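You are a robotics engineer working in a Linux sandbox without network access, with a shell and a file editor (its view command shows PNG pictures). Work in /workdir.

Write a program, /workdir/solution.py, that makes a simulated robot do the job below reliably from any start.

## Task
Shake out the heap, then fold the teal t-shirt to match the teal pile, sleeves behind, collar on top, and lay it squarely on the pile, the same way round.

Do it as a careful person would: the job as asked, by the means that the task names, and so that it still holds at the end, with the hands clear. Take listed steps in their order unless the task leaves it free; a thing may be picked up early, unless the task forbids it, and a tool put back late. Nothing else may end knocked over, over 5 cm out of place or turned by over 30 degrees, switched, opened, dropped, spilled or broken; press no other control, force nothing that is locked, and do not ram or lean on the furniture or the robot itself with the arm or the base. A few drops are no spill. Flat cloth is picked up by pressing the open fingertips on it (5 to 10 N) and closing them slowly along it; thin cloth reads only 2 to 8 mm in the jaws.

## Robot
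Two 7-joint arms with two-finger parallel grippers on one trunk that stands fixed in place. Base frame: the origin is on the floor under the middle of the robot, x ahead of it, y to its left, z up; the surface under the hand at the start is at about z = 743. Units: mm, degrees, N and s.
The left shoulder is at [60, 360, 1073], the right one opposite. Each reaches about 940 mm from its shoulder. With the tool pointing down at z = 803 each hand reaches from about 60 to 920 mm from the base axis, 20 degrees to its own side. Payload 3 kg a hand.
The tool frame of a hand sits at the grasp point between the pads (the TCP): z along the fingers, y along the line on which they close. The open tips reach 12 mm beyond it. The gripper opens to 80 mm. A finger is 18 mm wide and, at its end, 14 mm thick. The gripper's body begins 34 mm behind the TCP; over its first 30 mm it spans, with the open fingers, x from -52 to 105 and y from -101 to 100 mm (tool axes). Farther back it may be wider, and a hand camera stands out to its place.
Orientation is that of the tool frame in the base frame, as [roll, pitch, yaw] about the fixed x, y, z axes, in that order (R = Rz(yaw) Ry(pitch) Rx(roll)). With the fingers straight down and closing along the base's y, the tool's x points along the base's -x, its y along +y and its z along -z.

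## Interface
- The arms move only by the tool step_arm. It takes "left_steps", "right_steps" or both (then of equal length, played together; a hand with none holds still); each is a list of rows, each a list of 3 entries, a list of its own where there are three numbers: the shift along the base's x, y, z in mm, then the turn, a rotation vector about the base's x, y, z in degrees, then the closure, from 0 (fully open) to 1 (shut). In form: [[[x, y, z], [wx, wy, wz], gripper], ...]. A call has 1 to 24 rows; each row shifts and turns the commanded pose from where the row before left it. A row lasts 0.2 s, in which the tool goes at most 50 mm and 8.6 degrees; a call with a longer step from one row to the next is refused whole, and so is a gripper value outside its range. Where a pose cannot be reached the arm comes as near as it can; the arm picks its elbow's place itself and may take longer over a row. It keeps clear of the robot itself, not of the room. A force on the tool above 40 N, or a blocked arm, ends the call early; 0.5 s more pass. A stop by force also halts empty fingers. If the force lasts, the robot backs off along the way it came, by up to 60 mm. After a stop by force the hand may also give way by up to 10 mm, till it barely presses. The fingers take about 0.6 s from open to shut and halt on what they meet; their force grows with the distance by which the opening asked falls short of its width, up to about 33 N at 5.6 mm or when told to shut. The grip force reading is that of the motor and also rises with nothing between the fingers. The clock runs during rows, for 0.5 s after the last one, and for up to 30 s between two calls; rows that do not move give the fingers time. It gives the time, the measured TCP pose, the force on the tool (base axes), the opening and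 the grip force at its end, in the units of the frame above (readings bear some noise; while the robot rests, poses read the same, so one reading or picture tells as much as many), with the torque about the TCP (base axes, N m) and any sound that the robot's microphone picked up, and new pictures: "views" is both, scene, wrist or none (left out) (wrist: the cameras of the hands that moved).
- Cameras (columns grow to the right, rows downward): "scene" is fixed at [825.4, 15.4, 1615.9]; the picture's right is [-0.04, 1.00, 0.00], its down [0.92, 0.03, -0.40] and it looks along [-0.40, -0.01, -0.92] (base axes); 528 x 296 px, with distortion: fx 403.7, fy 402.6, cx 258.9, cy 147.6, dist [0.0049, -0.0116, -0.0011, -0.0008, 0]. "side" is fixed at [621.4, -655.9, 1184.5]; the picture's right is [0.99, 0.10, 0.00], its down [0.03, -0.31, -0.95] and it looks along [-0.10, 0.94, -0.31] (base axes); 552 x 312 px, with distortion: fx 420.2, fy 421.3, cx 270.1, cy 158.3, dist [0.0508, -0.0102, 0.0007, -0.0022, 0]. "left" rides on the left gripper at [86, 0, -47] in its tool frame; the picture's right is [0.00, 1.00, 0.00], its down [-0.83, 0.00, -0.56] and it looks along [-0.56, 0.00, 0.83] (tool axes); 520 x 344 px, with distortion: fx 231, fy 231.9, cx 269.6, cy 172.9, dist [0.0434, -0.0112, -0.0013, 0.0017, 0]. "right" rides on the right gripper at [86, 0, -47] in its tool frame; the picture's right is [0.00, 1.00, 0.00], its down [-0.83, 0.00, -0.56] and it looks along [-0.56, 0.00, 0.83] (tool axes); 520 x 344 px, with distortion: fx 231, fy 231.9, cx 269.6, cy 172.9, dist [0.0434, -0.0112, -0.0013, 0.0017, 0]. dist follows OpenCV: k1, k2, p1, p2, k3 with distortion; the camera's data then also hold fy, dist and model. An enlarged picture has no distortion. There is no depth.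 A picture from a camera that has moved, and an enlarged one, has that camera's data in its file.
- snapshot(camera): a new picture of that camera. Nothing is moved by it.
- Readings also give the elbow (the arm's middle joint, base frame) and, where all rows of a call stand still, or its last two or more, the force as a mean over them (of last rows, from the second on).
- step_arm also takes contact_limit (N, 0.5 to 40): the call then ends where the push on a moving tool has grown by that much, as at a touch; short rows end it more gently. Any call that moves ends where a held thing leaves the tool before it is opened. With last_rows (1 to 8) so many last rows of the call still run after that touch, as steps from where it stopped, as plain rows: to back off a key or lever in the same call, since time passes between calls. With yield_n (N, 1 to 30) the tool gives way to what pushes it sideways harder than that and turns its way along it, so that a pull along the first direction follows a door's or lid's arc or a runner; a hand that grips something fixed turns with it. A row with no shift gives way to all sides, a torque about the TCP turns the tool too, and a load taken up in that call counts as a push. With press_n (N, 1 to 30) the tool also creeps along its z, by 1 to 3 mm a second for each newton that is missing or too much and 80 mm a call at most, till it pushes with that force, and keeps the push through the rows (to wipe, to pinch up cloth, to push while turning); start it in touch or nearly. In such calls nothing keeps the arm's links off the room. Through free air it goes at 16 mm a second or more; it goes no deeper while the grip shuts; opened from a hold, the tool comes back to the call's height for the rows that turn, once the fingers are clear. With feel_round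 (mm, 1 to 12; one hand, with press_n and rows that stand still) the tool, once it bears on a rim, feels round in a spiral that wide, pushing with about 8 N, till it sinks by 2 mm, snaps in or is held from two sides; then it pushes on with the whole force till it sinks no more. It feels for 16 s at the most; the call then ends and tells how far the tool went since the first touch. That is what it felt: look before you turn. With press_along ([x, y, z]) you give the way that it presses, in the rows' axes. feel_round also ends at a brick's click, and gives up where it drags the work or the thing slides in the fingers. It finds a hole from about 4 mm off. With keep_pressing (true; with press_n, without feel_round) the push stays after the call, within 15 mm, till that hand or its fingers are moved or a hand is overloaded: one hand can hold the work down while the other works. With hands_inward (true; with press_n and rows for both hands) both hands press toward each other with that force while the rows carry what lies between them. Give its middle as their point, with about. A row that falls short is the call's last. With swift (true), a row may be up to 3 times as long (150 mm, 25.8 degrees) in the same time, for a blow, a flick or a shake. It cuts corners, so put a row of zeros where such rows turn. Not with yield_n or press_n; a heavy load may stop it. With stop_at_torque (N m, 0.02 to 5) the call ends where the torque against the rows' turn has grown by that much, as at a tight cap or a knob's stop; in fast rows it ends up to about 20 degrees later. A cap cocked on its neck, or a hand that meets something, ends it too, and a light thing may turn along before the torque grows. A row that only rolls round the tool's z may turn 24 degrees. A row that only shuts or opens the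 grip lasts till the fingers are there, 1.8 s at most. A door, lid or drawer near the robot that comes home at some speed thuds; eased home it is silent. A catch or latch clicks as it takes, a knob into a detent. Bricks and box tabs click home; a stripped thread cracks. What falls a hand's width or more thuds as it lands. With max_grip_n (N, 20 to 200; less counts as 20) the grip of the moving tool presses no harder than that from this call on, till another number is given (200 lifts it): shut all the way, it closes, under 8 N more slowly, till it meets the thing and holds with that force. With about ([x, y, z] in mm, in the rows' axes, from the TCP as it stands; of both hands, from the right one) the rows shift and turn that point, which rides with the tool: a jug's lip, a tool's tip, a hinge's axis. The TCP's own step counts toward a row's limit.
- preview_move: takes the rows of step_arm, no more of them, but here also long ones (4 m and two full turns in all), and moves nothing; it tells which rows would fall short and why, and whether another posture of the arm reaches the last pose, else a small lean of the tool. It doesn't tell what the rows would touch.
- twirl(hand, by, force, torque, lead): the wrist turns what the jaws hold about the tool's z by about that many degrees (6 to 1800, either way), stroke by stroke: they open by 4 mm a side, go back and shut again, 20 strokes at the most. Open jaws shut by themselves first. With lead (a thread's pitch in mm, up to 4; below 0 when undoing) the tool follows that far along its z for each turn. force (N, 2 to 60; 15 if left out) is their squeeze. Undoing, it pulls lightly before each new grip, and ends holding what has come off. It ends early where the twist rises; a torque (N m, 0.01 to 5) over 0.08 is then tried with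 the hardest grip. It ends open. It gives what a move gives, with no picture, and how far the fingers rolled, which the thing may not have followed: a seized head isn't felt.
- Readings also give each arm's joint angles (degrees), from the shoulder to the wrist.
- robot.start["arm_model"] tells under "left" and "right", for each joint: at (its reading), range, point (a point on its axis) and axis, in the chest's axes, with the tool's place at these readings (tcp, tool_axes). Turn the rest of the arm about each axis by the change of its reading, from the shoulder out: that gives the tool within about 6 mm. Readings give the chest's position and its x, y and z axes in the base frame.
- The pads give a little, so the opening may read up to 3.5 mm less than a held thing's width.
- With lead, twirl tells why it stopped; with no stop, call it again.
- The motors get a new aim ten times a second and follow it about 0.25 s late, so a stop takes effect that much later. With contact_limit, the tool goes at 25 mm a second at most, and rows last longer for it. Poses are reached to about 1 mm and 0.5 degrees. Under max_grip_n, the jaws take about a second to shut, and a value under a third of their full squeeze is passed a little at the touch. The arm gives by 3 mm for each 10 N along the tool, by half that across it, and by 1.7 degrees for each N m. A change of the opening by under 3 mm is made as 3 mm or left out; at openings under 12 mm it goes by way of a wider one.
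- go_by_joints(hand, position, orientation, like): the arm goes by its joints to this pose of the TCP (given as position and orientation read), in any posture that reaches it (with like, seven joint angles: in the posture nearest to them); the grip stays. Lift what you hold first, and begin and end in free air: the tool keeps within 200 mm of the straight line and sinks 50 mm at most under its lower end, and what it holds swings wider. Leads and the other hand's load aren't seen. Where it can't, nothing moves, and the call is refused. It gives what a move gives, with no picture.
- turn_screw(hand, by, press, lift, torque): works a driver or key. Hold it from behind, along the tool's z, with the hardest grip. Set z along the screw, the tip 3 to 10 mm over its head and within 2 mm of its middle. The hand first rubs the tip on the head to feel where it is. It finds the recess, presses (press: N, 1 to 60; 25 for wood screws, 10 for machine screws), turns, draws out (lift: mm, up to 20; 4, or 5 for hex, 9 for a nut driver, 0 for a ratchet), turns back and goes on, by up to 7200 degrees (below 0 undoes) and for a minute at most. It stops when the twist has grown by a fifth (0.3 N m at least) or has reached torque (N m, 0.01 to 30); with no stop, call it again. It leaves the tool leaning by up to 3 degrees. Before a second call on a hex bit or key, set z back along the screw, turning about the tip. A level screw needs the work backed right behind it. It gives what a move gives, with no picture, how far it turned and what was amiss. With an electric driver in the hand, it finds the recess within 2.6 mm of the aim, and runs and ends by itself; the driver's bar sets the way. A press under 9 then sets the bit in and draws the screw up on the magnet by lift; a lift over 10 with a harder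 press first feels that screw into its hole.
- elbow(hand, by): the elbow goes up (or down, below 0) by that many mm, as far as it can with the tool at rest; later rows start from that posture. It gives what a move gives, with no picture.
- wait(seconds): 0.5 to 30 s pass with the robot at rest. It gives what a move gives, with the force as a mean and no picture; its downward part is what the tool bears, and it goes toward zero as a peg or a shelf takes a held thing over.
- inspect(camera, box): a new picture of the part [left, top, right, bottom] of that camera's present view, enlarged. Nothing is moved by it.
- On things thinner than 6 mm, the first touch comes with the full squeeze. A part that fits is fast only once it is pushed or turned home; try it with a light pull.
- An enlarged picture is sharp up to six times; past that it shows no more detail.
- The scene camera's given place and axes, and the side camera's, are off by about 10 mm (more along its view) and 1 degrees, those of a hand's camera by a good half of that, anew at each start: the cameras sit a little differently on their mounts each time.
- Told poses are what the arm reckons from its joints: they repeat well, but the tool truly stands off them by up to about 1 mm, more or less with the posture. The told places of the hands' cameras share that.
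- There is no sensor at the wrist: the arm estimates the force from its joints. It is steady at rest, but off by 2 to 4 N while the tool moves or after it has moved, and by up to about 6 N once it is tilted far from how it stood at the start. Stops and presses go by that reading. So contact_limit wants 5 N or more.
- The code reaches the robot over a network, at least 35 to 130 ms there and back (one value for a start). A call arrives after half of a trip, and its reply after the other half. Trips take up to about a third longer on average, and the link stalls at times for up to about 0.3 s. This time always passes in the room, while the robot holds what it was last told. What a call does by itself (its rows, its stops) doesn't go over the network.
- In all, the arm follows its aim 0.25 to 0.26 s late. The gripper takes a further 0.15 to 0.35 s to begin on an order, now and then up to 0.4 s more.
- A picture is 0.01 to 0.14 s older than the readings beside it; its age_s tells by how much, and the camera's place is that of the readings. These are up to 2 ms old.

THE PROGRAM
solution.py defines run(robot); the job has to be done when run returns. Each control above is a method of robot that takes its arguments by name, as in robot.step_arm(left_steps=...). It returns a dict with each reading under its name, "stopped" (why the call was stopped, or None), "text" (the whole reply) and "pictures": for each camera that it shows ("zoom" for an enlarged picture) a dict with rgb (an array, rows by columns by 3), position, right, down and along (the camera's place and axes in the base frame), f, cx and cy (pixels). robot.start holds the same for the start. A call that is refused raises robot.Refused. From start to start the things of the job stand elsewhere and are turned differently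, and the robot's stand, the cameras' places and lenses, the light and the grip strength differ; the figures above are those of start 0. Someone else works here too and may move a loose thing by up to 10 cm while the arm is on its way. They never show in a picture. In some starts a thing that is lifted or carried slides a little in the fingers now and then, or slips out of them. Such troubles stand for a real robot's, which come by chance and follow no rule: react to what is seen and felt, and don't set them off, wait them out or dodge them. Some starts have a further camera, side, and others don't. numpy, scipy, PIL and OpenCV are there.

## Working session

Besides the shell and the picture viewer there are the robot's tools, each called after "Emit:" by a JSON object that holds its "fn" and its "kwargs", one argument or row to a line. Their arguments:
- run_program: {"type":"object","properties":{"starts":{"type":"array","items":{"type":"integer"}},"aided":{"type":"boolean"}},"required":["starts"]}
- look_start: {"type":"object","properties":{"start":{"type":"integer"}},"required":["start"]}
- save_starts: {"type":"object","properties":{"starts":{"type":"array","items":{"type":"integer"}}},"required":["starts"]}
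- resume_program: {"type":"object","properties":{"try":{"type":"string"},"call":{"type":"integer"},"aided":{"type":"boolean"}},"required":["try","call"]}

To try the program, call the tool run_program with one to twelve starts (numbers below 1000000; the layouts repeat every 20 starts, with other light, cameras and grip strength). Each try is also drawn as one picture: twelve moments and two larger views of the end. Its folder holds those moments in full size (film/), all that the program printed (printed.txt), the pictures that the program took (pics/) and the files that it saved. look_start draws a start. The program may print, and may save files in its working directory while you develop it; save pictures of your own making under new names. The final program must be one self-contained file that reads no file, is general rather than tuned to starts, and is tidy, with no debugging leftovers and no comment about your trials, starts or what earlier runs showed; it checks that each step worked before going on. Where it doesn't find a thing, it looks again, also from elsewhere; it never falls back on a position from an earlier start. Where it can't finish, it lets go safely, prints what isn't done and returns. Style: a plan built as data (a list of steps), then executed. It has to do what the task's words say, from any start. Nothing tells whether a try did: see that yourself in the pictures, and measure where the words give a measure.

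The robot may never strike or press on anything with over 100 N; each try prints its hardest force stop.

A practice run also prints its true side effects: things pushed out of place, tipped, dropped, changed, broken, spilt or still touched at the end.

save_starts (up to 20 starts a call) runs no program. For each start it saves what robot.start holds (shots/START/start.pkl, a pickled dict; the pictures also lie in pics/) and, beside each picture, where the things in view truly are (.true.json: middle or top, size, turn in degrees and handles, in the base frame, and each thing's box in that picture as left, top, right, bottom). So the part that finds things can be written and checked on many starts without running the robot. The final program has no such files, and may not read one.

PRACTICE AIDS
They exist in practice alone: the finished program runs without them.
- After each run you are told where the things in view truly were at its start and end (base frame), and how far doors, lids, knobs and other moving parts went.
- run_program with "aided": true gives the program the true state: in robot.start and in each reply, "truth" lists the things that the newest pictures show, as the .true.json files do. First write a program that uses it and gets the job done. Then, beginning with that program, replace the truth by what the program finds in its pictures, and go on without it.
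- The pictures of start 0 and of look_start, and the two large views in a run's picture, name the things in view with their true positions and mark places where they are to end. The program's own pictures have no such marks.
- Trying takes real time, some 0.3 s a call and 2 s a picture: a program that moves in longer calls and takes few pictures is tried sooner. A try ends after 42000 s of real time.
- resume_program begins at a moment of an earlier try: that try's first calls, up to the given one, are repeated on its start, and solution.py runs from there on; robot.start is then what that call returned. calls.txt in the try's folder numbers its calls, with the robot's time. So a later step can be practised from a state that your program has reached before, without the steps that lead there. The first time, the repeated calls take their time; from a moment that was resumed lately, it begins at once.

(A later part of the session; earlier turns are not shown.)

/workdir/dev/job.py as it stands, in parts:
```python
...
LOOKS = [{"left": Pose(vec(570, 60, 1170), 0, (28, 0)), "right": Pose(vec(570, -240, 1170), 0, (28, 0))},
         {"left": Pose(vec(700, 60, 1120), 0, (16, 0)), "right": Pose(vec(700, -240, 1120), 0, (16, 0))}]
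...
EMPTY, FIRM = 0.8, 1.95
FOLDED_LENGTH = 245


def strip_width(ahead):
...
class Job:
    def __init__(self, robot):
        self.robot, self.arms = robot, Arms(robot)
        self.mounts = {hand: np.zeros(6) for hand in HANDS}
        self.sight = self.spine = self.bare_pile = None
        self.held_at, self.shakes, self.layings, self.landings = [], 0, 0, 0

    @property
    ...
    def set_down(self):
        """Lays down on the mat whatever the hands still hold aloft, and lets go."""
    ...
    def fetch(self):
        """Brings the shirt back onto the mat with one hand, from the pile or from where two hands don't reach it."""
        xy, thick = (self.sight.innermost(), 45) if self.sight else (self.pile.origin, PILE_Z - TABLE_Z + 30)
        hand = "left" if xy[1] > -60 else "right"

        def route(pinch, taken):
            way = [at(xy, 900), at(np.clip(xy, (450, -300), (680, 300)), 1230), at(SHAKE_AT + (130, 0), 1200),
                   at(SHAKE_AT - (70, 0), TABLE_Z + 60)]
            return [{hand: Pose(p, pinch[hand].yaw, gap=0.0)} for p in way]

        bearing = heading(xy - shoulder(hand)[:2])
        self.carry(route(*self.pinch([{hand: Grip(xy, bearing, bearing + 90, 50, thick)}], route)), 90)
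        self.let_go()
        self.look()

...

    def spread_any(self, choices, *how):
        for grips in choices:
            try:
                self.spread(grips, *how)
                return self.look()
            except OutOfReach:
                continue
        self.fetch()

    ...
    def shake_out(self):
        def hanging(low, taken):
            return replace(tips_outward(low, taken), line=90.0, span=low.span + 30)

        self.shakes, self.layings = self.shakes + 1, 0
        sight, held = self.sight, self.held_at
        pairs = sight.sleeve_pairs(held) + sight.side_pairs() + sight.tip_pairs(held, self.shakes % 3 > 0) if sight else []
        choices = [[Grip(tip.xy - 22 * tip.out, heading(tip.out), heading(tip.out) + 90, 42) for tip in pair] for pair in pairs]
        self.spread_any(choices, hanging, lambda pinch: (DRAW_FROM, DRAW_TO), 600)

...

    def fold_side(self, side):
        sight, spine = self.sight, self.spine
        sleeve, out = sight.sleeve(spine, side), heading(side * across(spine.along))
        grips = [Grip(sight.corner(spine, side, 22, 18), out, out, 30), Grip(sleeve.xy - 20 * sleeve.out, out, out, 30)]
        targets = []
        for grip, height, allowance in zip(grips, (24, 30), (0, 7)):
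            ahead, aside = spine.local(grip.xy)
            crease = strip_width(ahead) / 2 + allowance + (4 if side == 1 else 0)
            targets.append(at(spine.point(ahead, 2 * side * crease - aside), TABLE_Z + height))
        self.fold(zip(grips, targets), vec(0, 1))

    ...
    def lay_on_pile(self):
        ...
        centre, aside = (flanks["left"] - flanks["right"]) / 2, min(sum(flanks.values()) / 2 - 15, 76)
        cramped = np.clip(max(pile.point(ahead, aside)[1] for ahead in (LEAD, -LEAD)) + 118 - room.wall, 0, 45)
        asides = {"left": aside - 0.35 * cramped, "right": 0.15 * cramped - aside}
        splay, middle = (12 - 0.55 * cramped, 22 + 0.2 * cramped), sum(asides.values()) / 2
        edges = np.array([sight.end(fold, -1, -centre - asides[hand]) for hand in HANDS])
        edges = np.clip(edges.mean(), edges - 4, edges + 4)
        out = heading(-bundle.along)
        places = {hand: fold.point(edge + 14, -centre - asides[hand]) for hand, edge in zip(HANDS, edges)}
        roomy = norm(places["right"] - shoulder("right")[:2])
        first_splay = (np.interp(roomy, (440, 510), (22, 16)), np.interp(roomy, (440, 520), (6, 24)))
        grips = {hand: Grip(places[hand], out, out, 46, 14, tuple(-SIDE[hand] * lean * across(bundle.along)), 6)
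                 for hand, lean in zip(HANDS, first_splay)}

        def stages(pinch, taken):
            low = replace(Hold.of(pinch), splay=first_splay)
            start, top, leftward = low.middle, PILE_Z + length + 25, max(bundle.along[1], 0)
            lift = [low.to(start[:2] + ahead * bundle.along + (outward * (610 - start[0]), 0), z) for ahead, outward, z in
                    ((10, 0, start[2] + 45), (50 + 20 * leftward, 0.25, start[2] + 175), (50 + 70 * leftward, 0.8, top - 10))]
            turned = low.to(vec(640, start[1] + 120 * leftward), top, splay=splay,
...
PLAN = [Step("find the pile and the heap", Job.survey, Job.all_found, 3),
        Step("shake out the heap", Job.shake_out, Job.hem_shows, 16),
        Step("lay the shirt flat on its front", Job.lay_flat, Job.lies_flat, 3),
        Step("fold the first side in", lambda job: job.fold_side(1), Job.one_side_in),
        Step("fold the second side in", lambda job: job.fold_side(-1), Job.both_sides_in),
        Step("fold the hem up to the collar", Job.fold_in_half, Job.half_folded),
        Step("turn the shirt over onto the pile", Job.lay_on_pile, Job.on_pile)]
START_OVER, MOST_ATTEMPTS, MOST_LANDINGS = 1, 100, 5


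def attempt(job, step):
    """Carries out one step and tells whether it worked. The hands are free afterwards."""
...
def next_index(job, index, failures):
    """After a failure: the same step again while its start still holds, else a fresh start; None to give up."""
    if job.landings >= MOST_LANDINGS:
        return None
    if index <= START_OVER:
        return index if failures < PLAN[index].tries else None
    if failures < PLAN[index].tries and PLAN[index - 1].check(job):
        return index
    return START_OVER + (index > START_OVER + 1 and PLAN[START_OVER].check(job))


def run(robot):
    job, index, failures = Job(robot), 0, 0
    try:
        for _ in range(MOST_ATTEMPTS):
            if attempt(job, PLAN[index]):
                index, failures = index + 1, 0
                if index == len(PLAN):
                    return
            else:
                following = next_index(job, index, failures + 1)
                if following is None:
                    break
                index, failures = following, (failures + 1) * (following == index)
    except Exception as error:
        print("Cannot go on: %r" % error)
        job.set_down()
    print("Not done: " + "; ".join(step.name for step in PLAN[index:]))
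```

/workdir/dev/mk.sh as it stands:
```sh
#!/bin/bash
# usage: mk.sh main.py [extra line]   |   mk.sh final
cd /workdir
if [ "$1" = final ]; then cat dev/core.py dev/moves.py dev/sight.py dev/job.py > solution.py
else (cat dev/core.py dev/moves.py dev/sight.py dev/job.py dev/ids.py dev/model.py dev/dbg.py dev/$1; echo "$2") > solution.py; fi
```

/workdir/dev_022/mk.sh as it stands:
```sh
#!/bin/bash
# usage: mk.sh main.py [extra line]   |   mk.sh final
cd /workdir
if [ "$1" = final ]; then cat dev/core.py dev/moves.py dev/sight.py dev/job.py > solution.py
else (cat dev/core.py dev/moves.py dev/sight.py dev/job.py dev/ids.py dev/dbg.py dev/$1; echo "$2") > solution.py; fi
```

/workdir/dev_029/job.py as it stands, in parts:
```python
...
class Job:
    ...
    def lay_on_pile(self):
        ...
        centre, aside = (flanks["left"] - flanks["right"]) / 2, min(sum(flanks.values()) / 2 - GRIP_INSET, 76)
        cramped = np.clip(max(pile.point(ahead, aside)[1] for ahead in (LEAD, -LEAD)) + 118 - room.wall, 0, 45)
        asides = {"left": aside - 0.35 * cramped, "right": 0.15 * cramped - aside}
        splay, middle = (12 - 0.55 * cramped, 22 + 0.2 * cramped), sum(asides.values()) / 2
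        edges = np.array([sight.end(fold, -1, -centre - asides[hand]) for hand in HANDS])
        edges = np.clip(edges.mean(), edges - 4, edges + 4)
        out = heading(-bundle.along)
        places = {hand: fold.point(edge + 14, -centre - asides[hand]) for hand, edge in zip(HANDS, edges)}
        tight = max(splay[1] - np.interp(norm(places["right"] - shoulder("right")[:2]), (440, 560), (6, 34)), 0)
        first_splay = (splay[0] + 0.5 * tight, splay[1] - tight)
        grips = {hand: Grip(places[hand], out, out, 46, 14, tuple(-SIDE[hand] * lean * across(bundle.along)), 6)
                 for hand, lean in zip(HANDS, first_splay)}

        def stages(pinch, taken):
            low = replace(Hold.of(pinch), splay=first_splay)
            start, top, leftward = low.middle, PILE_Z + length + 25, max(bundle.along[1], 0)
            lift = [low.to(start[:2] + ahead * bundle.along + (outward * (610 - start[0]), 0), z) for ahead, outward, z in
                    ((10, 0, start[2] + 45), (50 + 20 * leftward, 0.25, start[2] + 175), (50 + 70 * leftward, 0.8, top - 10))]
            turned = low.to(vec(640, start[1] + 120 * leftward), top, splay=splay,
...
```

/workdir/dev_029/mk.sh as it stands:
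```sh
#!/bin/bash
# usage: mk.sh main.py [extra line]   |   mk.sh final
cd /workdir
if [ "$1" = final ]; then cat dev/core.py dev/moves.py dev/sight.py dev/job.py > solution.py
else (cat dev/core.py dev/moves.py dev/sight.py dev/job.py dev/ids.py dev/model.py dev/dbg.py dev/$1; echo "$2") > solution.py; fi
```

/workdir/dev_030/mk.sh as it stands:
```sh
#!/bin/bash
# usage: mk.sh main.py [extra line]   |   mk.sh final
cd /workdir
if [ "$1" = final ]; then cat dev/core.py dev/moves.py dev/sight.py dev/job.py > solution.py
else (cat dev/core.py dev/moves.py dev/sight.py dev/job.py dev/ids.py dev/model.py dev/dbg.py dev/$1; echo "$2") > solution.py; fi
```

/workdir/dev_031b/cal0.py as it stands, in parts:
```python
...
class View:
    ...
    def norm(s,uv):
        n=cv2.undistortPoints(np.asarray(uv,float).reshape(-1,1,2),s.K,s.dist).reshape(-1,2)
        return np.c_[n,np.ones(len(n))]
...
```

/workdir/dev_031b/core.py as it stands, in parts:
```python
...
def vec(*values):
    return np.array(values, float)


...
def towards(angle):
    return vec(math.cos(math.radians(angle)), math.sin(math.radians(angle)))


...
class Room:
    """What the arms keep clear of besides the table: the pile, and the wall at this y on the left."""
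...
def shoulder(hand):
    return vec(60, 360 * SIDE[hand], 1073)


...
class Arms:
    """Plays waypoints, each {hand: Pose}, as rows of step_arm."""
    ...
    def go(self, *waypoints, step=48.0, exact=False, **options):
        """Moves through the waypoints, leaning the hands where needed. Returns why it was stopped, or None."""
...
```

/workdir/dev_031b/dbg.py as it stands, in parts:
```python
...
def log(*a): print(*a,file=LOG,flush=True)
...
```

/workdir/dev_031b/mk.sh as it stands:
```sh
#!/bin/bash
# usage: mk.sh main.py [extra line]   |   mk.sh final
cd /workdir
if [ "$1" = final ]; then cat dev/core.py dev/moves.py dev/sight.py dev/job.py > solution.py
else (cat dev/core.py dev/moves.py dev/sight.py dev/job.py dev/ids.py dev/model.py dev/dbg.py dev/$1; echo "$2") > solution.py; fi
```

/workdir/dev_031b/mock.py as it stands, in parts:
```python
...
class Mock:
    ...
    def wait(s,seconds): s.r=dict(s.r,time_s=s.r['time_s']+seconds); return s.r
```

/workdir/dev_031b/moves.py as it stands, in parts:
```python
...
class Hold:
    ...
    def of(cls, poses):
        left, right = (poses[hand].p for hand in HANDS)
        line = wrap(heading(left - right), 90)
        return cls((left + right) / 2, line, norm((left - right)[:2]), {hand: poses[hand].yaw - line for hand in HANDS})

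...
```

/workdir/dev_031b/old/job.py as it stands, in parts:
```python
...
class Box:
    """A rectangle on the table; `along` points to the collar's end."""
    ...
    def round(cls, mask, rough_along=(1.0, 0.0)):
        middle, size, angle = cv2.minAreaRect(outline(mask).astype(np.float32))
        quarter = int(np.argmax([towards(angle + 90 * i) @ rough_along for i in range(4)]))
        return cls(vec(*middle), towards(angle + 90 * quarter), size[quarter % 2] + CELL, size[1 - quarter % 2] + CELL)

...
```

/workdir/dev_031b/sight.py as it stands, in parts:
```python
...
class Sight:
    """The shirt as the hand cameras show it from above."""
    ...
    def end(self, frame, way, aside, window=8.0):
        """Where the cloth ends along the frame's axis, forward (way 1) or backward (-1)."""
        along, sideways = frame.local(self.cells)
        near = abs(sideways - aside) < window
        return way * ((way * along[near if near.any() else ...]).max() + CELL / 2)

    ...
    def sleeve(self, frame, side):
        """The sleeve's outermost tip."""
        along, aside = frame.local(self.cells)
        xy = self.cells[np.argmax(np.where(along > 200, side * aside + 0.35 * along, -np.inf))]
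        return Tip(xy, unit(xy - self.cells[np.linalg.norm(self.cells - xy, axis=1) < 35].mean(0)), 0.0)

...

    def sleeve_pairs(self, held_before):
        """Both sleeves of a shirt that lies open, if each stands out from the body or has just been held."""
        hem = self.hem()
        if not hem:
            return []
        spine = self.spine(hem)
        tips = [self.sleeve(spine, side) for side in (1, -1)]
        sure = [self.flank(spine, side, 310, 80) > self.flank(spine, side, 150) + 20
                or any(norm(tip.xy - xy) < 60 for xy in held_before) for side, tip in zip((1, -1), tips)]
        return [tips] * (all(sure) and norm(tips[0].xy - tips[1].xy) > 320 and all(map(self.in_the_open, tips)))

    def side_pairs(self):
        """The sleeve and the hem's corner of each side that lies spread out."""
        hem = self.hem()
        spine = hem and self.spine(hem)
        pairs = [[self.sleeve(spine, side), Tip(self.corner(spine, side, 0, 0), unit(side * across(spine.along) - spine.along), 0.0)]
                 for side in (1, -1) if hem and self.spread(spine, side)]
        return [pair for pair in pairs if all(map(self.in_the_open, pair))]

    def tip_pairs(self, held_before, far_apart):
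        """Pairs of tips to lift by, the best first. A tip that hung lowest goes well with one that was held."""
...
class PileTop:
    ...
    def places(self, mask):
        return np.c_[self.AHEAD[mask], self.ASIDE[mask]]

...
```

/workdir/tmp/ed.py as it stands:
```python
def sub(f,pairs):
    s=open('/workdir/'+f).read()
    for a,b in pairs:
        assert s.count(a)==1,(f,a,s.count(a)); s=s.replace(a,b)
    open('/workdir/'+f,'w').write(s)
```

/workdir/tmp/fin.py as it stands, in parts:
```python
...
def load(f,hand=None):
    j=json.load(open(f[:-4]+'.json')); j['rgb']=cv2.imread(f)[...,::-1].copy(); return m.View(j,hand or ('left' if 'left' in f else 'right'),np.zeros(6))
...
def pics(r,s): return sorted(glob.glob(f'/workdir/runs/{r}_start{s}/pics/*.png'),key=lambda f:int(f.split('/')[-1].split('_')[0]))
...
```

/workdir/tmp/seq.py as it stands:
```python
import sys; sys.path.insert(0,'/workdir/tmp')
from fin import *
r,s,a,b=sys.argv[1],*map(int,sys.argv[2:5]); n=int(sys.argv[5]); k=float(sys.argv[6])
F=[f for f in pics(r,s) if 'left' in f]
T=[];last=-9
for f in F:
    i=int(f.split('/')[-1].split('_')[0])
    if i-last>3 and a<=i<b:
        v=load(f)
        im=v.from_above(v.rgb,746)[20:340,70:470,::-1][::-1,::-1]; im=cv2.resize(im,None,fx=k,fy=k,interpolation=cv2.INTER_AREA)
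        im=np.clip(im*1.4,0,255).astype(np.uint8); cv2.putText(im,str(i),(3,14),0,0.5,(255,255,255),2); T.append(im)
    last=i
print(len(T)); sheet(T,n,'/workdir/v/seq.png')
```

View /workdir/v/fin.png

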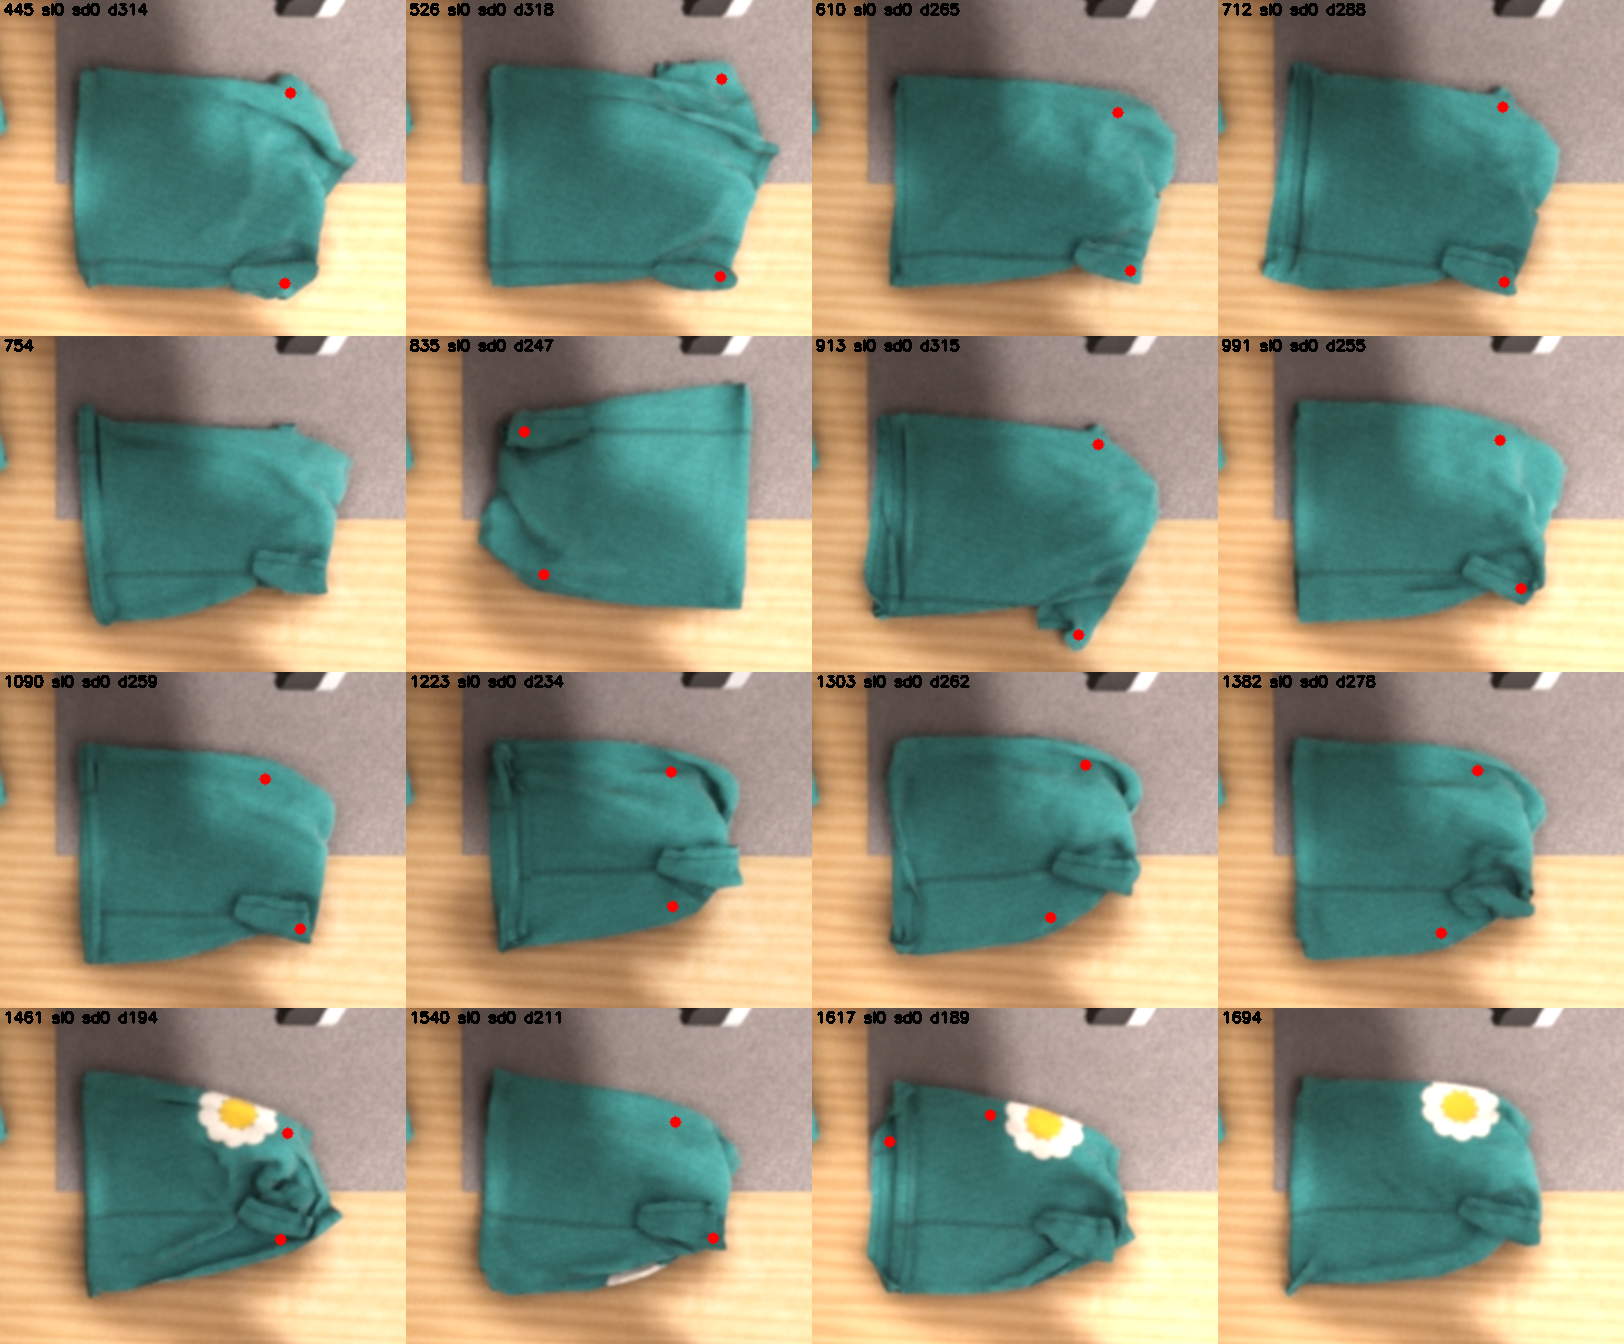

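```bash
cd /workdir && cp -r dev dev_034 && python3 - <<'E'
import sys; sys.path.insert(0,'tmp')
from ed import sub
sub('dev/sight.py',[('''    def sleeve_pairs(self, held_before):
''','''    def shoulder_pairs(self):
        """Both corners of the collar's end. A shirt whose body has rolled round hangs straight from them."""
        hem = self.hem()
        if not hem:
            return []
        tips = [self.sleeve(self.spine(hem), side) for side in (1, -1)]
        return [tips] * (norm(tips[0].xy - tips[1].xy) > 240 and all(map(self.in_the_open, tips)))

    def sleeve_pairs(self, held_before):
''')])
sub('dev/job.py',[
('''FOLDED_LENGTH = 245
''','''FOLDED_LENGTH = 245
MOST_SPREADS = 14
'''),
('''        self.held_at, self.shakes, self.layings, self.landings = [], 0, 0, 0
''','''        self.held_at, self.spreads, self.shakes, self.layings, self.landings = [], 0, 0, 0, 0
'''),
('''        """Brings the shirt back onto the mat with one hand, from the pile or from where two hands don't reach it."""
''','''        """Takes the shirt with one hand, from wherever it lies, and drops it on the mat as a fresh heap."""
        self.spreads = 0
'''),
('''    def spread_any(self, choices, *how):
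        for grips in choices:
''','''    def spread_any(self, choices, *how):
        """Spreads the shirt by the first grips in reach. With none, or after too many spreads in vain, heaps it anew."""
        self.spreads += 1
        for grips in choices if self.spreads <= MOST_SPREADS else ():
'''),
('''        sight, held = self.sight, self.held_at
        pairs = sight.sleeve_pairs(held) + sight.side_pairs() + sight.tip_pairs(held, self.shakes % 3 > 0) if sight else []
''','''        sight, held, pairs = self.sight, self.held_at, []
        if sight:
            pairs = sight.sleeve_pairs(held) + sight.side_pairs() + sight.shoulder_pairs()
            pairs += sight.tip_pairs(held, self.shakes % 3 > 0)
'''),
('''    def fold_side(self, side):
        sight, spine = self.sight, self.spine
''','''    def fold_side(self, side):
        sight, spine, self.spreads = self.sight, self.spine, 0
'''),
('''        roomy = norm(places["right"] - shoulder("right")[:2])
        first_splay = (np.interp(roomy, (440, 510), (22, 16)), np.interp(roomy, (440, 520), (6, 24)))
''','''        tight = max(splay[1] - np.interp(norm(places["right"] - shoulder("right")[:2]), (440, 560), (6, 34)), 0)
        first_splay = (max(splay[0] + 0.5 * tight, 7), splay[1] - tight)
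'''),
('''START_OVER, MOST_ATTEMPTS, MOST_LANDINGS = 1, 100, 5
''','''START_OVER = 1
PATIENCE_S, REFOLDING_S = 1800, 300
'''),
('''else a fresh start; None to give up."""
    if job.landings >= MOST_LANDINGS:
        return None
''','''else a fresh start; None to give up.
    The shirt stays on the pile when too little time is left to fold it again."""
    if job.arms.reply["time_s"] + REFOLDING_S * (PLAN[index] is PLAN[-1]) > PATIENCE_S:
        return None
'''),
('''        for _ in range(MOST_ATTEMPTS):
            if attempt(job, PLAN[index]):
                index, failures = index + 1, 0
                if index == len(PLAN):
                    return
            else:
                following = next_index(job, index, failures + 1)
                if following is None:
                    break
                index, failures = following, (failures + 1) * (following == index)
    except Exception as error:
        print("Cannot go on: %r" % error)
        job.set_down()
    print("Not done: " + "; ".join(step.name for step in PLAN[index:]))
''','''        while index < len(PLAN):
            if attempt(job, PLAN[index]):
                index, failures = index + 1, 0
            else:
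                following = next_index(job, index, failures + 1)
                if following is None:
                    break
                index, failures = following, (failures + 1) * (following == index)
    except Exception as error:
        print("Cannot go on: %r" % error)
        job.set_down()
    if index < len(PLAN):
        print("Not done: " + "; ".join(step.name for step in PLAN[index:]))
''')])
E
sed -n '/def spread_any/,/def fold(/p;/^START_OVER/,$p' dev/job.py; bash dev/mk.sh d2.py; python3 tmp/mm2.py 18,14,19,15 ej; sed -n 1,200p tmp/m2.py
```

```text
    def spread_any(self, choices, *how):
        """Spreads the shirt by the first grips in reach. With none, or after too many spreads in vain, heaps it anew."""
        self.spreads += 1
        for grips in choices if self.spreads <= MOST_SPREADS else ():
            try:
                self.spread(grips, *how)
                return self.look()
            except OutOfReach:
                continue
        self.fetch()

    def fold(self, moves, left_first, lean=0.0):
START_OVER = 1
PATIENCE_S, REFOLDING_S = 1800, 300


def attempt(job, step):
    """Carries out one step and tells whether it worked. The hands are free afterwards."""
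    try:
        step.act(job)
        return step.check(job)
    except (Trouble, job.robot.Refused) as trouble:
        print("%s: %s" % (step.name, trouble))
        job.set_down()
        if job.pile:
            job.look()
        return False


def next_index(job, index, failures):
    """After a failure: the same step again while its start still holds, else a fresh start; None to give up.
    The shirt stays on the pile when too little time is left to fold it again."""
    if job.arms.reply["time_s"] + REFOLDING_S * (PLAN[index] is PLAN[-1]) > PATIENCE_S:
        return None
    if index <= START_OVER:
        return index if failures < PLAN[index].tries else None
    if failures < PLAN[index].tries and PLAN[index - 1].check(job):
        return index
    return START_OVER + (index > START_OVER + 1 and PLAN[START_OVER].check(job))


def run(robot):
    job, index, failures = Job(robot), 0, 0
    try:
        while index < len(PLAN):
            if attempt(job, PLAN[index]):
                index, failures = index + 1, 0
            else:
                following = next_index(job, index, failures + 1)
                if following is None:
                    break
                index, failures = following, (failures + 1) * (following == index)
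    except Exception as error:
        print("Cannot go on: %r" % error)
        job.set_down()
    if index < len(PLAN):
        print("Not done: " + "; ".join(step.name for step in PLAN[index:]))
18 1 t 0 0 [[13,0],[-26,0]] J2min 17 J1 -23..21 J6 15 | J2min 24 J1 -30..17 J6 0 | J2min 8 J1 5..23 J6 55
18 -1 t 0 0 [[-19,0],[26,0]] J2min 12 J1 9..49 J6 62 | J2min 17 J1 28..65 J6 69 | J2min 8 J1 -10..68 J6 17
14 1 t 0 0 [[13,0],[-26,0]] J2min 22 J1 -38..14 J6 14 | J2min 10 J1 53..83 J6 0 | J2min 13 J1 3..24 J6 54
14 -1 t 0 1 [[-19,0],[26,0]] J2min 2 J1 9..51 J6 62 | J2min 4 J1 29..71 J6 69 | J2min 13 J1 -19..68 J6 17
19 1 t 0 3 [[13,0],[-22,0]] J2min 18 J1 -42..22 J6 11 | J2min 4 J1 34..61 J6 -1 | J2min 8 J1 12..30 J6 55
19 -1 t 1 3 [[-13,0],[27,0]] J2min 20 J1 8..52 J6 64 | J2min 26 J1 30..64 J6 71 | J2min 8 J1 -5..78 J6 17
15 1 t 0 12 [[13,0],[-25,0]] J2min 15 J1 -33..27 J6 13 | J2min 10 J1 -21..33 J6 0 | J2min 8 J1 5..24 J6 54
15 -1 t 3 12 [[-13,0],[27,0]] J2min 16 J1 10..51 J6 64 | J2min 23 J1 30..66 J6 71 | J2min 8 J1 -1..81 J6 17
"""kinematic dry run of all stages for all piles"""
import sys,os,time; sys.path.insert(0,'/workdir/dev'); os.chdir('/workdir/tmp')
from mock import *
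import importlib.util
sp=importlib.util.spec_from_file_location('sol','/workdir/solution.py'); m=importlib.util.module_from_spec(sp); sys.modules['sol']=m; sp.loader.exec_module(m); G=vars(m); globals().update(G)
P={0:(617,334,25),1:(609,280,-5),2:(647,292,24),3:(591,284,-9),4:(643,288,0),5:(659,283,-3),6:(620,288,-13),7:(635,302,14),8:(618,276,21),9:(655,375,-6),10:(633,301,4),11:(634,294,-5),12:(597,290,-26),13:(613,334,-20),14:(637,336,-22),15:(645,332,15),16:(597,308,-13),17:(620,356,-11),18:(590,361,4),19:(605,318,23)}
G['DRY']=True; out=[]
G['log']=lambda *a:out.append(' '.join(map(str,a)))
if len(sys.argv)>3: exec(sys.argv[3],G)
sym=lambda half:half+[(a,-b) for a,b in half[::-1]]
flat=sym([(0,157),(250,155),(240,190),(330,225),(400,97),(420,54)])
for s in map(int,sys.argv[1].split(',')):
  for sg in (1,-1):
    r=Mock(1,G,lambda i,h:(None,None)); job=Job(r); x,y,h=P[s]; job.arms.room=Room(Box(vec(x,y)-6*towards(h),towards(h),219,184),570 if s in(0,9,13,17) else 520)
    job.arms.untwist=lambda *a:None; job.arms.force=lambda h:vec(0,0,7); job.look=lambda:job.arms.go(LOOKS[0],step=100,swift=True); job.look_at_pile=lambda:[]; job.follow_pile=lambda *a:None
    e=job.pile.extent_in_y()[0]-4; spare=np.clip(e-155,0,90); Hy=spare-280 if sg>0 else min(e-65,105)
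    job.spine=Frame(vec(497+0.7*spare*(sg>0),Hy-5*sg),towards(90*sg)); out.clear(); job.look()
    try:
        if 'f' in sys.argv[2]:
            job.sight=FakeSight(job.spine,flat); job.fold_side(1); job.fold_side(-1)
        if 'h' in sys.argv[2]:
            job.sight=FakeSight(job.spine,sym([(-10,82),(400,92),(420,54)])); job.fold_in_half()
        if 'e' in sys.argv[2]:
            G['STEP'][0]='end'; job.sight=FakeSight(job.spine,sym([(180,90),(400,92),(420,54)])); job.lay_on_pile(); G['STEP'][0]=''
        if 'g' in sys.argv[2]:
            job.sight=None; job.fetch()
    except Trouble as t: out.append('TROUBLE %s'%t)
    import re
    print(s,sg,' | '.join(re.sub(r'\.0\b|trouble |POSE| ','',o.strip()) if 'v' in sys.argv[2] else o.split()[1] for o in out if o.startswith(('trouble','TROUBLE')) or 'v' in sys.argv[2] and ('POSE' in o or 'FAR' in o)))
```

```bash
cd /workdir && python3 - <<'E'
import sys; sys.path.insert(0,'tmp')
from ed import sub
sub('dev/job.py',[('Job.hem_shows, 16)','Job.hem_shows, 30)')])
E
bash dev/mk.sh d2.py; python3 tmp/m2.py 0,12,18,14,19 fheg 2>&1 | tail -12
bash dev/mk.sh final; cat > tmp/u.py <<'E'
"""whole plan on the mock, shown the stuck pictures of a rolled shirt over and over"""
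import sys; sys.path.insert(0,'/workdir/tmp'); sys.path.insert(0,'/workdir/dev')
from fin import *
from mock import Mock
F=pics('034',135); num=lambda f:int(f.split('/')[-1].split('_')[0])
pile=m.Box(m.vec(645,332),m.towards(15),219,184)
S=m.Sight.of([load(f) for f in F if 445<=num(f)<451],pile)
r=Mock(1,vars(m),lambda i,h:(None,None))
def look(job): job.arms.go(m.LOOKS[0],step=100,swift=True); job.sight=S; r.wait(8)
def survey(job): job.arms.room=m.Room(pile,520); look(job)
m.Job.look=look; m.PLAN[0]=m.replace(m.PLAN[0],act=survey); m.Arms.untwist=lambda *a:None; m.Arms.force=lambda s,h:m.vec(0,0,7)
_p=m.Job.pinch
def pinch(job,o,route):
    out=_p(job,o,route); print(int(r.r['time_s']),job.spreads,[g.xy.round().tolist() for g in out[1].values()],flush=True); return out
m.Job.pinch=pinch; m.PATIENCE_S=float(sys.argv[1])
m.run(r)
E
python3 tmp/u.py 620
```

```text
0 1 0.0 | 0.0 | 0.2 | 12.4 | 0.0
0 -1 0.0 | 0.0 | 0.0 | 12.4 | 0.0
12 1 0.0 | 0.0 | 0.0 | 0.9 | 0.0
12 -1 0.0 | 0.0 | 0.0 | 0.0 | 0.0
18 1 0.0 | 0.0 | 0.3 | 0.2 | 0.0
18 -1 0.0 | 0.0 | 0.0 | 0.2 | 0.0
14 1 0.0 | 0.0 | 0.0 | 0.0 | 0.0
14 -1 0.0 | 0.0 | 0.0 | 0.1 | 0.0
19 1 0.0 | 0.0 | 0.0 | 1.3 | 0.0
19 -1 0.0 | 0.0 | 0.0 | 1.4 | 0.0
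18 1 [[355.0, -167.0], [626.0, -174.0]]
54 2 [[641.0, 107.0], [363.0, 103.0]]
85 3 [[641.0, 107.0], [363.0, 103.0]]
116 4 [[641.0, 107.0], [363.0, 103.0]]
147 5 [[355.0, -167.0], [626.0, -174.0]]
182 6 [[641.0, 107.0], [363.0, 103.0]]
213 7 [[641.0, 107.0], [363.0, 103.0]]
244 8 [[641.0, 107.0], [363.0, 103.0]]
275 9 [[355.0, -167.0], [626.0, -174.0]]
311 10 [[641.0, 107.0], [363.0, 103.0]]
342 11 [[641.0, 107.0], [363.0, 103.0]]
373 12 [[641.0, 107.0], [363.0, 103.0]]
404 13 [[355.0, -167.0], [626.0, -174.0]]
439 14 [[641.0, 107.0], [363.0, 103.0]]
470 0 [[496.0, -20.0]]
495 1 [[641.0, 107.0], [363.0, 103.0]]
526 2 [[355.0, -167.0], [626.0, -174.0]]
561 3 [[641.0, 107.0], [363.0, 103.0]]
592 4 [[641.0, 107.0], [363.0, 103.0]]
623 5 [[641.0, 107.0], [363.0, 103.0]]
Not done: lay the shirt flat on its front; fold the first side in; fold the second side in; fold the hem up to the collar; turn the shirt over onto the pile
```

```bash
cd /workdir && bash dev/mk.sh final && cp solution.py tmp/final_035.py && python3 -c "
import ast;ast.parse(open('solution.py').read())" && grep -c "log(\|pickle\|open(" solution.py; tail -22 solution.py
```

```text
4
        return index if failures < PLAN[index].tries else None
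    if failures < PLAN[index].tries and PLAN[index - 1].check(job):
        return index
    return START_OVER + (index > START_OVER + 1 and PLAN[START_OVER].check(job))


def run(robot):
    job, index, failures = Job(robot), 0, 0
    try:
        while index < len(PLAN):
            if attempt(job, PLAN[index]):
                index, failures = index + 1, 0
            else:
                following = next_index(job, index, failures + 1)
                if following is None:
                    break
                index, failures = following, (failures + 1) * (following == index)
    except Exception as error:
        print("Cannot go on: %r" % error)
        job.set_down()
    if index < len(PLAN):
        print("Not done: " + "; ".join(step.name for step in PLAN[index:]))
```

Emit:
{"fn": "run_program", "kwargs": {
  "starts": [140,141,142,143,144,145,146,147,153,154,158,159],
  "aided": false
}}

```text
start 140: the program ran to its end; ended at 208 s after 118 calls; force stops 0; side effects: none; picture: runs/035_start140/film.png
truly, at the start (base frame, mm): teal t-shirt middle [673.0, 23.0, 775.0], its own corners (two of the hem, then the upper outer ends) [[594.0, 18.0, 744.0], [666.0, 27.0, 744.0], [722.0, -76.0, 744.0], [618.0, 99.0, 744.0]], the middle of its top edge [757.0, 1.0, 748.0], 20% lying open; folded teal t-shirt middle [617.0, 334.0, 771.0], turned -65.0 degrees; folded teal t-shirt middle [624.0, 340.0, 750.0], turned -68.0 degrees; gift tray middle [592.0, -527.0, 755.0], turned -90.0 degrees; red scarf middle [794.0, -539.0, 769.0], its own corners [[861.0, -426.0, 748.0], [742.0, -391.0, 769.0], [729.0, -606.0, 763.0], [862.0, -639.0, 751.0]], 27% lying open; small wicker basket middle [796.0, -537.0, 760.0], turned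 -90.0 degrees
truly, at the end (base frame, mm): teal t-shirt middle [617.0, 326.0, 797.0], its own corners (two of the hem, then the upper outer ends) [[659.0, 393.0, 786.0], [715.0, 297.0, 785.0], [651.0, 312.0, 798.0], [650.0, 357.0, 789.0]], the middle of its top edge [730.0, 374.0, 774.0], 29% lying open; folded teal t-shirt middle [617.0, 334.0, 771.0], turned -65.0 degrees; folded teal t-shirt middle [624.0, 340.0, 750.0], turned -68.0 degrees; wicker basket middle [952.0, 378.0, 785.0], turned -90.0 degrees

start 141: the program ran to its end; ended at 1802 s after 1007 calls; force stops 0; side effects: none; picture: runs/035_start141/film.png
truly, at the start (base frame, mm): teal t-shirt middle [673.0, -28.0, 775.0], its own corners (two of the hem, then the upper outer ends) [[594.0, -33.0, 744.0], [666.0, -23.0, 744.0], [722.0, -126.0, 744.0], [618.0, 49.0, 744.0]], the middle of its top edge [757.0, -49.0, 748.0], 20% lying open; folded teal t-shirt middle [609.0, 280.0, 771.0], turned -95.0 degrees; folded teal t-shirt middle [619.0, 278.0, 750.0], turned -98.0 degrees
truly, at the end (base frame, mm): teal t-shirt middle [451.0, -19.0, 754.0], its own corners (two of the hem, then the upper outer ends) [[602.0, 4.0, 761.0], [508.0, 55.0, 748.0], [363.0, 14.0, 746.0], [520.0, -199.0, 747.0]], the middle of its top edge [412.0, -138.0, 743.0], 52% lying open; folded teal t-shirt middle [609.0, 280.0, 771.0], turned -95.0 degrees; folded teal t-shirt middle [619.0, 278.0, 750.0], turned -98.0 degrees
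The shirt on the pile: not square, wrinkled
Not done: lay the shirt flat on its front; fold the first side in; fold the second side in; fold the hem up to the collar; turn the shirt over onto the pile

start 142: the program ran to its end; ended at 737 s after 443 calls; force stops 0; side effects: none; picture: runs/035_start142/film.png
truly, at the start (base frame, mm): teal t-shirt middle [671.0, -50.0, 778.0], its own corners (two of the hem, then the upper outer ends) [[663.0, -93.0, 744.0], [643.0, -43.0, 745.0], [660.0, 66.0, 744.0], [728.0, -89.0, 744.0]], the middle of its top edge [671.0, -20.0, 800.0], 18% lying open; folded teal t-shirt middle [647.0, 292.0, 771.0], turned -66.0 degrees; folded teal t-shirt middle [654.0, 298.0, 750.0], turned -68.0 degrees
truly, at the end (base frame, mm): teal t-shirt middle [638.0, 287.0, 798.0], its own corners (two of the hem, then the upper outer ends) [[665.0, 373.0, 787.0], [757.0, 242.0, 785.0], [695.0, 315.0, 783.0], [642.0, 367.0, 798.0]], the middle of its top edge [746.0, 346.0, 783.0], 29% lying open; folded teal t-shirt middle [647.0, 292.0, 771.0], turned -66.0 degrees; folded teal t-shirt middle [654.0, 298.0, 750.0], turned -68.0 degrees; wicker basket middle [947.0, 336.0, 785.0], turned -88.0 degrees
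The shirt on the pile: too wide, not square, off the middle, wrinkled

start 143: the program ran to its end; ended at 697 s after 425 calls; force stops 1, the hardest at 40 N; side effects: none; picture: runs/035_start143/film.png
truly, at the start (base frame, mm): teal t-shirt middle [673.0, -27.0, 775.0], its own corners (two of the hem, then the upper outer ends) [[594.0, -32.0, 744.0], [666.0, -23.0, 744.0], [722.0, -126.0, 744.0], [618.0, 49.0, 744.0]], the middle of its top edge [757.0, -49.0, 748.0], 20% lying open; folded teal t-shirt middle [591.0, 285.0, 771.0], turned -99.0 degrees; folded teal t-shirt middle [601.0, 281.0, 750.0], turned -101.0 degrees; wicker basket middle [935.0, 337.0, 785.0], turned -87.0 degrees
truly, at the end (base frame, mm): teal t-shirt middle [576.0, 282.0, 796.0], its own corners (two of the hem, then the upper outer ends) [[665.0, 305.0, 794.0], [625.0, 210.0, 784.0], [634.0, 303.0, 804.0], [616.0, 265.0, 788.0]], the middle of its top edge [689.0, 266.0, 783.0], 28% lying open; folded teal t-shirt middle [591.0, 285.0, 771.0], turned -99.0 degrees; folded teal t-shirt middle [601.0, 281.0, 750.0], turned -101.0 degrees; wicker basket middle [935.0, 337.0, 785.0], turned -87.0 degrees
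The shirt on the pile: not square

start 144: the program ran to its end; ended at 189 s after 120 calls; force stops 0; side effects: none; picture: runs/035_start144/film.png
truly, at the start (base frame, mm): teal t-shirt middle [667.0, -46.0, 775.0], its own corners (two of the hem, then the upper outer ends) [[746.0, -41.0, 744.0], [674.0, -51.0, 744.0], [618.0, 52.0, 744.0], [722.0, -123.0, 744.0]], the middle of its top edge [583.0, -25.0, 748.0], 20% lying open; folded teal t-shirt middle [643.0, 288.0, 771.0], turned -90.0 degrees; folded teal t-shirt middle [653.0, 291.0, 750.0], turned -93.0 degrees; gift tray middle [592.0, -578.0, 755.0], turned -90.0 degrees; red scarf middle [794.0, -589.0, 769.0], its own corners [[861.0, -476.0, 748.0], [742.0, -442.0, 769.0], [728.0, -657.0, 763.0], [862.0, -689.0, 751.0]], 27% lying open; small wicker basket middle [796.0, -587.0, 760.0], turned -90.0 degrees
truly, at the end (base frame, mm): teal t-shirt middle [626.0, 286.0, 796.0], its own corners (two of the hem, then the upper outer ends) [[717.0, 304.0, 794.0], [690.0, 235.0, 799.0], [654.0, 312.0, 808.0], [670.0, 268.0, 806.0]], the middle of its top edge [749.0, 283.0, 783.0], 28% lying open; folded teal t-shirt middle [643.0, 288.0, 771.0], turned -90.0 degrees; folded teal t-shirt middle [653.0, 291.0, 750.0], turned -93.0 degrees; wicker basket middle [945.0, 342.0, 785.0], turned -90.0 degrees

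start 145: the program ran to its end; ended at 292 s after 174 calls; force stops 0; side effects: none; picture: runs/035_start145/film.png
truly, at the start (base frame, mm): teal t-shirt middle [669.0, -24.0, 778.0], its own corners (two of the hem, then the upper outer ends) [[677.0, 20.0, 744.0], [697.0, -30.0, 745.0], [680.0, -139.0, 744.0], [612.0, 15.0, 744.0]], the middle of its top edge [669.0, -53.0, 800.0], 18% lying open; folded teal t-shirt middle [660.0, 282.0, 771.0], turned -93.0 degrees; folded teal t-shirt middle [670.0, 282.0, 750.0], turned -96.0 degrees
truly, at the end (base frame, mm): teal t-shirt middle [648.0, 283.0, 799.0], its own corners (two of the hem, then the upper outer ends) [[733.0, 340.0, 789.0], [714.0, 239.0, 791.0], [715.0, 234.0, 802.0], [680.0, 318.0, 811.0]], the middle of its top edge [765.0, 284.0, 783.0], 27% lying open; folded teal t-shirt middle [660.0, 282.0, 771.0], turned -93.0 degrees; folded teal t-shirt middle [670.0, 282.0, 750.0], turned -96.0 degrees; wicker basket middle [945.0, 342.0, 785.0], turned -90.0 degrees

start 146: the program ran to its end; ended at 519 s after 310 calls; force stops 0; side effects: none; picture: runs/035_start146/film.png
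truly, at the start (base frame, mm): teal t-shirt middle [673.0, -27.0, 775.0], its own corners (two of the hem, then the upper outer ends) [[594.0, -32.0, 744.0], [666.0, -23.0, 744.0], [722.0, -126.0, 744.0], [618.0, 49.0, 744.0]], the middle of its top edge [757.0, -49.0, 748.0], 20% lying open; folded teal t-shirt middle [620.0, 288.0, 771.0], turned -103.0 degrees; folded teal t-shirt middle [629.0, 287.0, 750.0], turned -105.0 degrees; wicker basket middle [945.0, 343.0, 785.0], turned -90.0 degrees
truly, at the end (base frame, mm): teal t-shirt middle [595.0, 284.0, 796.0], its own corners (two of the hem, then the upper outer ends) [[713.0, 324.0, 786.0], [628.0, 205.0, 793.0], [599.0, 222.0, 801.0], [634.0, 296.0, 789.0]], the middle of its top edge [707.0, 241.0, 783.0], 28% lying open; folded teal t-shirt middle [620.0, 288.0, 771.0], turned -103.0 degrees; folded teal t-shirt middle [629.0, 287.0, 750.0], turned -105.0 degrees; wicker basket middle [945.0, 343.0, 785.0], turned -90.0 degrees
The shirt on the pile: collar out of place

start 147: the program ran to its end; ended at 372 s after 216 calls; force stops 0; side effects: none; picture: runs/035_start147/film.png
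truly, at the start (base frame, mm): teal t-shirt middle [669.0, -23.0, 778.0], its own corners (two of the hem, then the upper outer ends) [[677.0, 20.0, 744.0], [697.0, -30.0, 745.0], [680.0, -139.0, 744.0], [612.0, 16.0, 744.0]], the middle of its top edge [669.0, -53.0, 800.0], 18% lying open; folded teal t-shirt middle [635.0, 303.0, 771.0], turned -76.0 degrees; folded teal t-shirt middle [645.0, 315.0, 750.0], turned -79.0 degrees
truly, at the end (base frame, mm): teal t-shirt middle [626.0, 308.0, 796.0], its own corners (two of the hem, then the upper outer ends) [[669.0, 405.0, 787.0], [719.0, 279.0, 788.0], [685.0, 268.0, 801.0], [658.0, 384.0, 799.0]], the middle of its top edge [736.0, 346.0, 783.0], 30% lying open; folded teal t-shirt middle [635.0, 303.0, 771.0], turned -76.0 degrees; folded teal t-shirt middle [645.0, 315.0, 750.0], turned -79.0 degrees; wicker basket middle [947.0, 333.0, 785.0], turned -91.0 degrees

start 153: the program ran to its end; ended at 747 s after 394 calls; force stops 1, the hardest at 40 N; side effects: none; picture: runs/035_start153/film.png
truly, at the start (base frame, mm): teal t-shirt middle [671.0, 0.0, 778.0], its own corners (two of the hem, then the upper outer ends) [[663.0, -43.0, 744.0], [643.0, 7.0, 745.0], [660.0, 116.0, 744.0], [728.0, -39.0, 744.0]], the middle of its top edge [671.0, 30.0, 800.0], 18% lying open; folded teal t-shirt middle [613.0, 334.0, 771.0], turned -110.0 degrees; folded teal t-shirt middle [622.0, 337.0, 750.0], turned -113.0 degrees; gift tray middle [592.0, -527.0, 755.0], turned -90.0 degrees
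truly, at the end (base frame, mm): teal t-shirt middle [603.0, 339.0, 798.0], its own corners (two of the hem, then the upper outer ends) [[682.0, 343.0, 789.0], [651.0, 274.0, 784.0], [624.0, 349.0, 807.0], [638.0, 337.0, 794.0]], the middle of its top edge [716.0, 304.0, 783.0], 28% lying open; folded teal t-shirt middle [613.0, 334.0, 771.0], turned -110.0 degrees; folded teal t-shirt middle [622.0, 337.0, 750.0], turned -113.0 degrees; wicker basket middle [945.0, 393.0, 785.0], turned -90.0 degrees
shake out the heap: the cloth slipped out
shake out the heap: the cloth slipped out

start 154: the program ran to its end; ended at 227 s after 123 calls; force stops 0; side effects: none; picture: runs/035_start154/film.png
truly, at the start (base frame, mm): teal t-shirt middle [673.0, -28.0, 775.0], its own corners (two of the hem, then the upper outer ends) [[594.0, -33.0, 744.0], [666.0, -23.0, 744.0], [722.0, -126.0, 744.0], [618.0, 49.0, 744.0]], the middle of its top edge [757.0, -49.0, 748.0], 20% lying open; folded teal t-shirt middle [637.0, 336.0, 771.0], turned -112.0 degrees; folded teal t-shirt middle [646.0, 340.0, 750.0], turned -114.0 degrees
truly, at the end (base frame, mm): teal t-shirt middle [629.0, 332.0, 796.0], its own corners (two of the hem, then the upper outer ends) [[738.0, 386.0, 788.0], [676.0, 262.0, 793.0], [640.0, 273.0, 800.0], [682.0, 334.0, 797.0]], the middle of its top edge [734.0, 281.0, 785.0], 29% lying open; folded teal t-shirt middle [637.0, 336.0, 771.0], turned -112.0 degrees; folded teal t-shirt middle [646.0, 340.0, 750.0], turned -114.0 degrees; wicker basket middle [945.0, 342.0, 785.0], turned -90.0 degrees

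start 158: the program ran to its end; ended at 944 s after 567 calls; force stops 0; side effects: none; picture: runs/035_start158/film.png
truly, at the start (base frame, mm): teal t-shirt middle [671.0, -50.0, 778.0], its own corners (two of the hem, then the upper outer ends) [[663.0, -93.0, 744.0], [643.0, -43.0, 745.0], [660.0, 66.0, 744.0], [728.0, -89.0, 744.0]], the middle of its top edge [671.0, -20.0, 800.0], 18% lying open; folded teal t-shirt middle [590.0, 361.0, 771.0], turned -86.0 degrees; folded teal t-shirt middle [602.0, 368.0, 750.0], turned -88.0 degrees; gift tray middle [592.0, -577.0, 755.0], turned -90.0 degrees
truly, at the end (base frame, mm): teal t-shirt middle [573.0, 363.0, 795.0], its own corners (two of the hem, then the upper outer ends) [[637.0, 455.0, 795.0], [625.0, 302.0, 788.0], [632.0, 339.0, 782.0], [640.0, 383.0, 786.0]], the middle of its top edge [704.0, 388.0, 783.0], 32% lying open; folded teal t-shirt middle [590.0, 361.0, 771.0], turned -86.0 degrees; folded teal t-shirt middle [602.0, 368.0, 750.0], turned -88.0 degrees; wicker basket middle [945.0, 343.0, 785.0], turned -90.0 degrees
The shirt on the pile: sticks out, too wide, not square
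The shirt on the pile: wrinkled

start 159: the program ran to its end; ended at 197 s after 117 calls; force stops 0; side effects: none; picture: runs/035_start159/film.png
truly, at the start (base frame, mm): teal t-shirt middle [667.0, -46.0, 775.0], its own corners (two of the hem, then the upper outer ends) [[746.0, -41.0, 744.0], [674.0, -51.0, 744.0], [618.0, 52.0, 744.0], [722.0, -123.0, 744.0]], the middle of its top edge [583.0, -25.0, 748.0], 20% lying open; folded teal t-shirt middle [605.0, 318.0, 771.0], turned -67.0 degrees; folded teal t-shirt middle [613.0, 325.0, 750.0], turned -69.0 degrees
truly, at the end (base frame, mm): teal t-shirt middle [590.0, 310.0, 797.0], its own corners (two of the hem, then the upper outer ends) [[624.0, 408.0, 795.0], [664.0, 269.0, 800.0], [635.0, 332.0, 805.0], [639.0, 319.0, 796.0]], the middle of its top edge [703.0, 351.0, 783.0], 31% lying open; folded teal t-shirt middle [605.0, 318.0, 771.0], turned -67.0 degrees; folded teal t-shirt middle [613.0, 325.0, 750.0], turned -69.0 degrees; wicker basket middle [945.0, 342.0, 785.0], turned -90.0 degrees
```

```bash
cd /workdir && cmp solution.py tmp/final_035.py && cmp solution.py runs/035_start140/solution.py && echo same; grep -n "log(\|pickle\|open(" solution.py; python3 tmp/fin.py 035 140,142,143,144,145,146,147,153,154,158,159 4; python3 tmp/seq.py 035 141 0 9999 10 0.48
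```

```text
same
658:        shade = np.log(view.from_above(view.rgb, TABLE_Z - 3)[rows].sum(-1) + 30.0)
678:            profile = np.median(np.take_along_axis(np.log(green[seen] + 5), edge[:, None] + np.arange(26), 1), 0)
804:    def in_the_open(self, tip):
817:        self.shade = np.log(green + 5)
56
```

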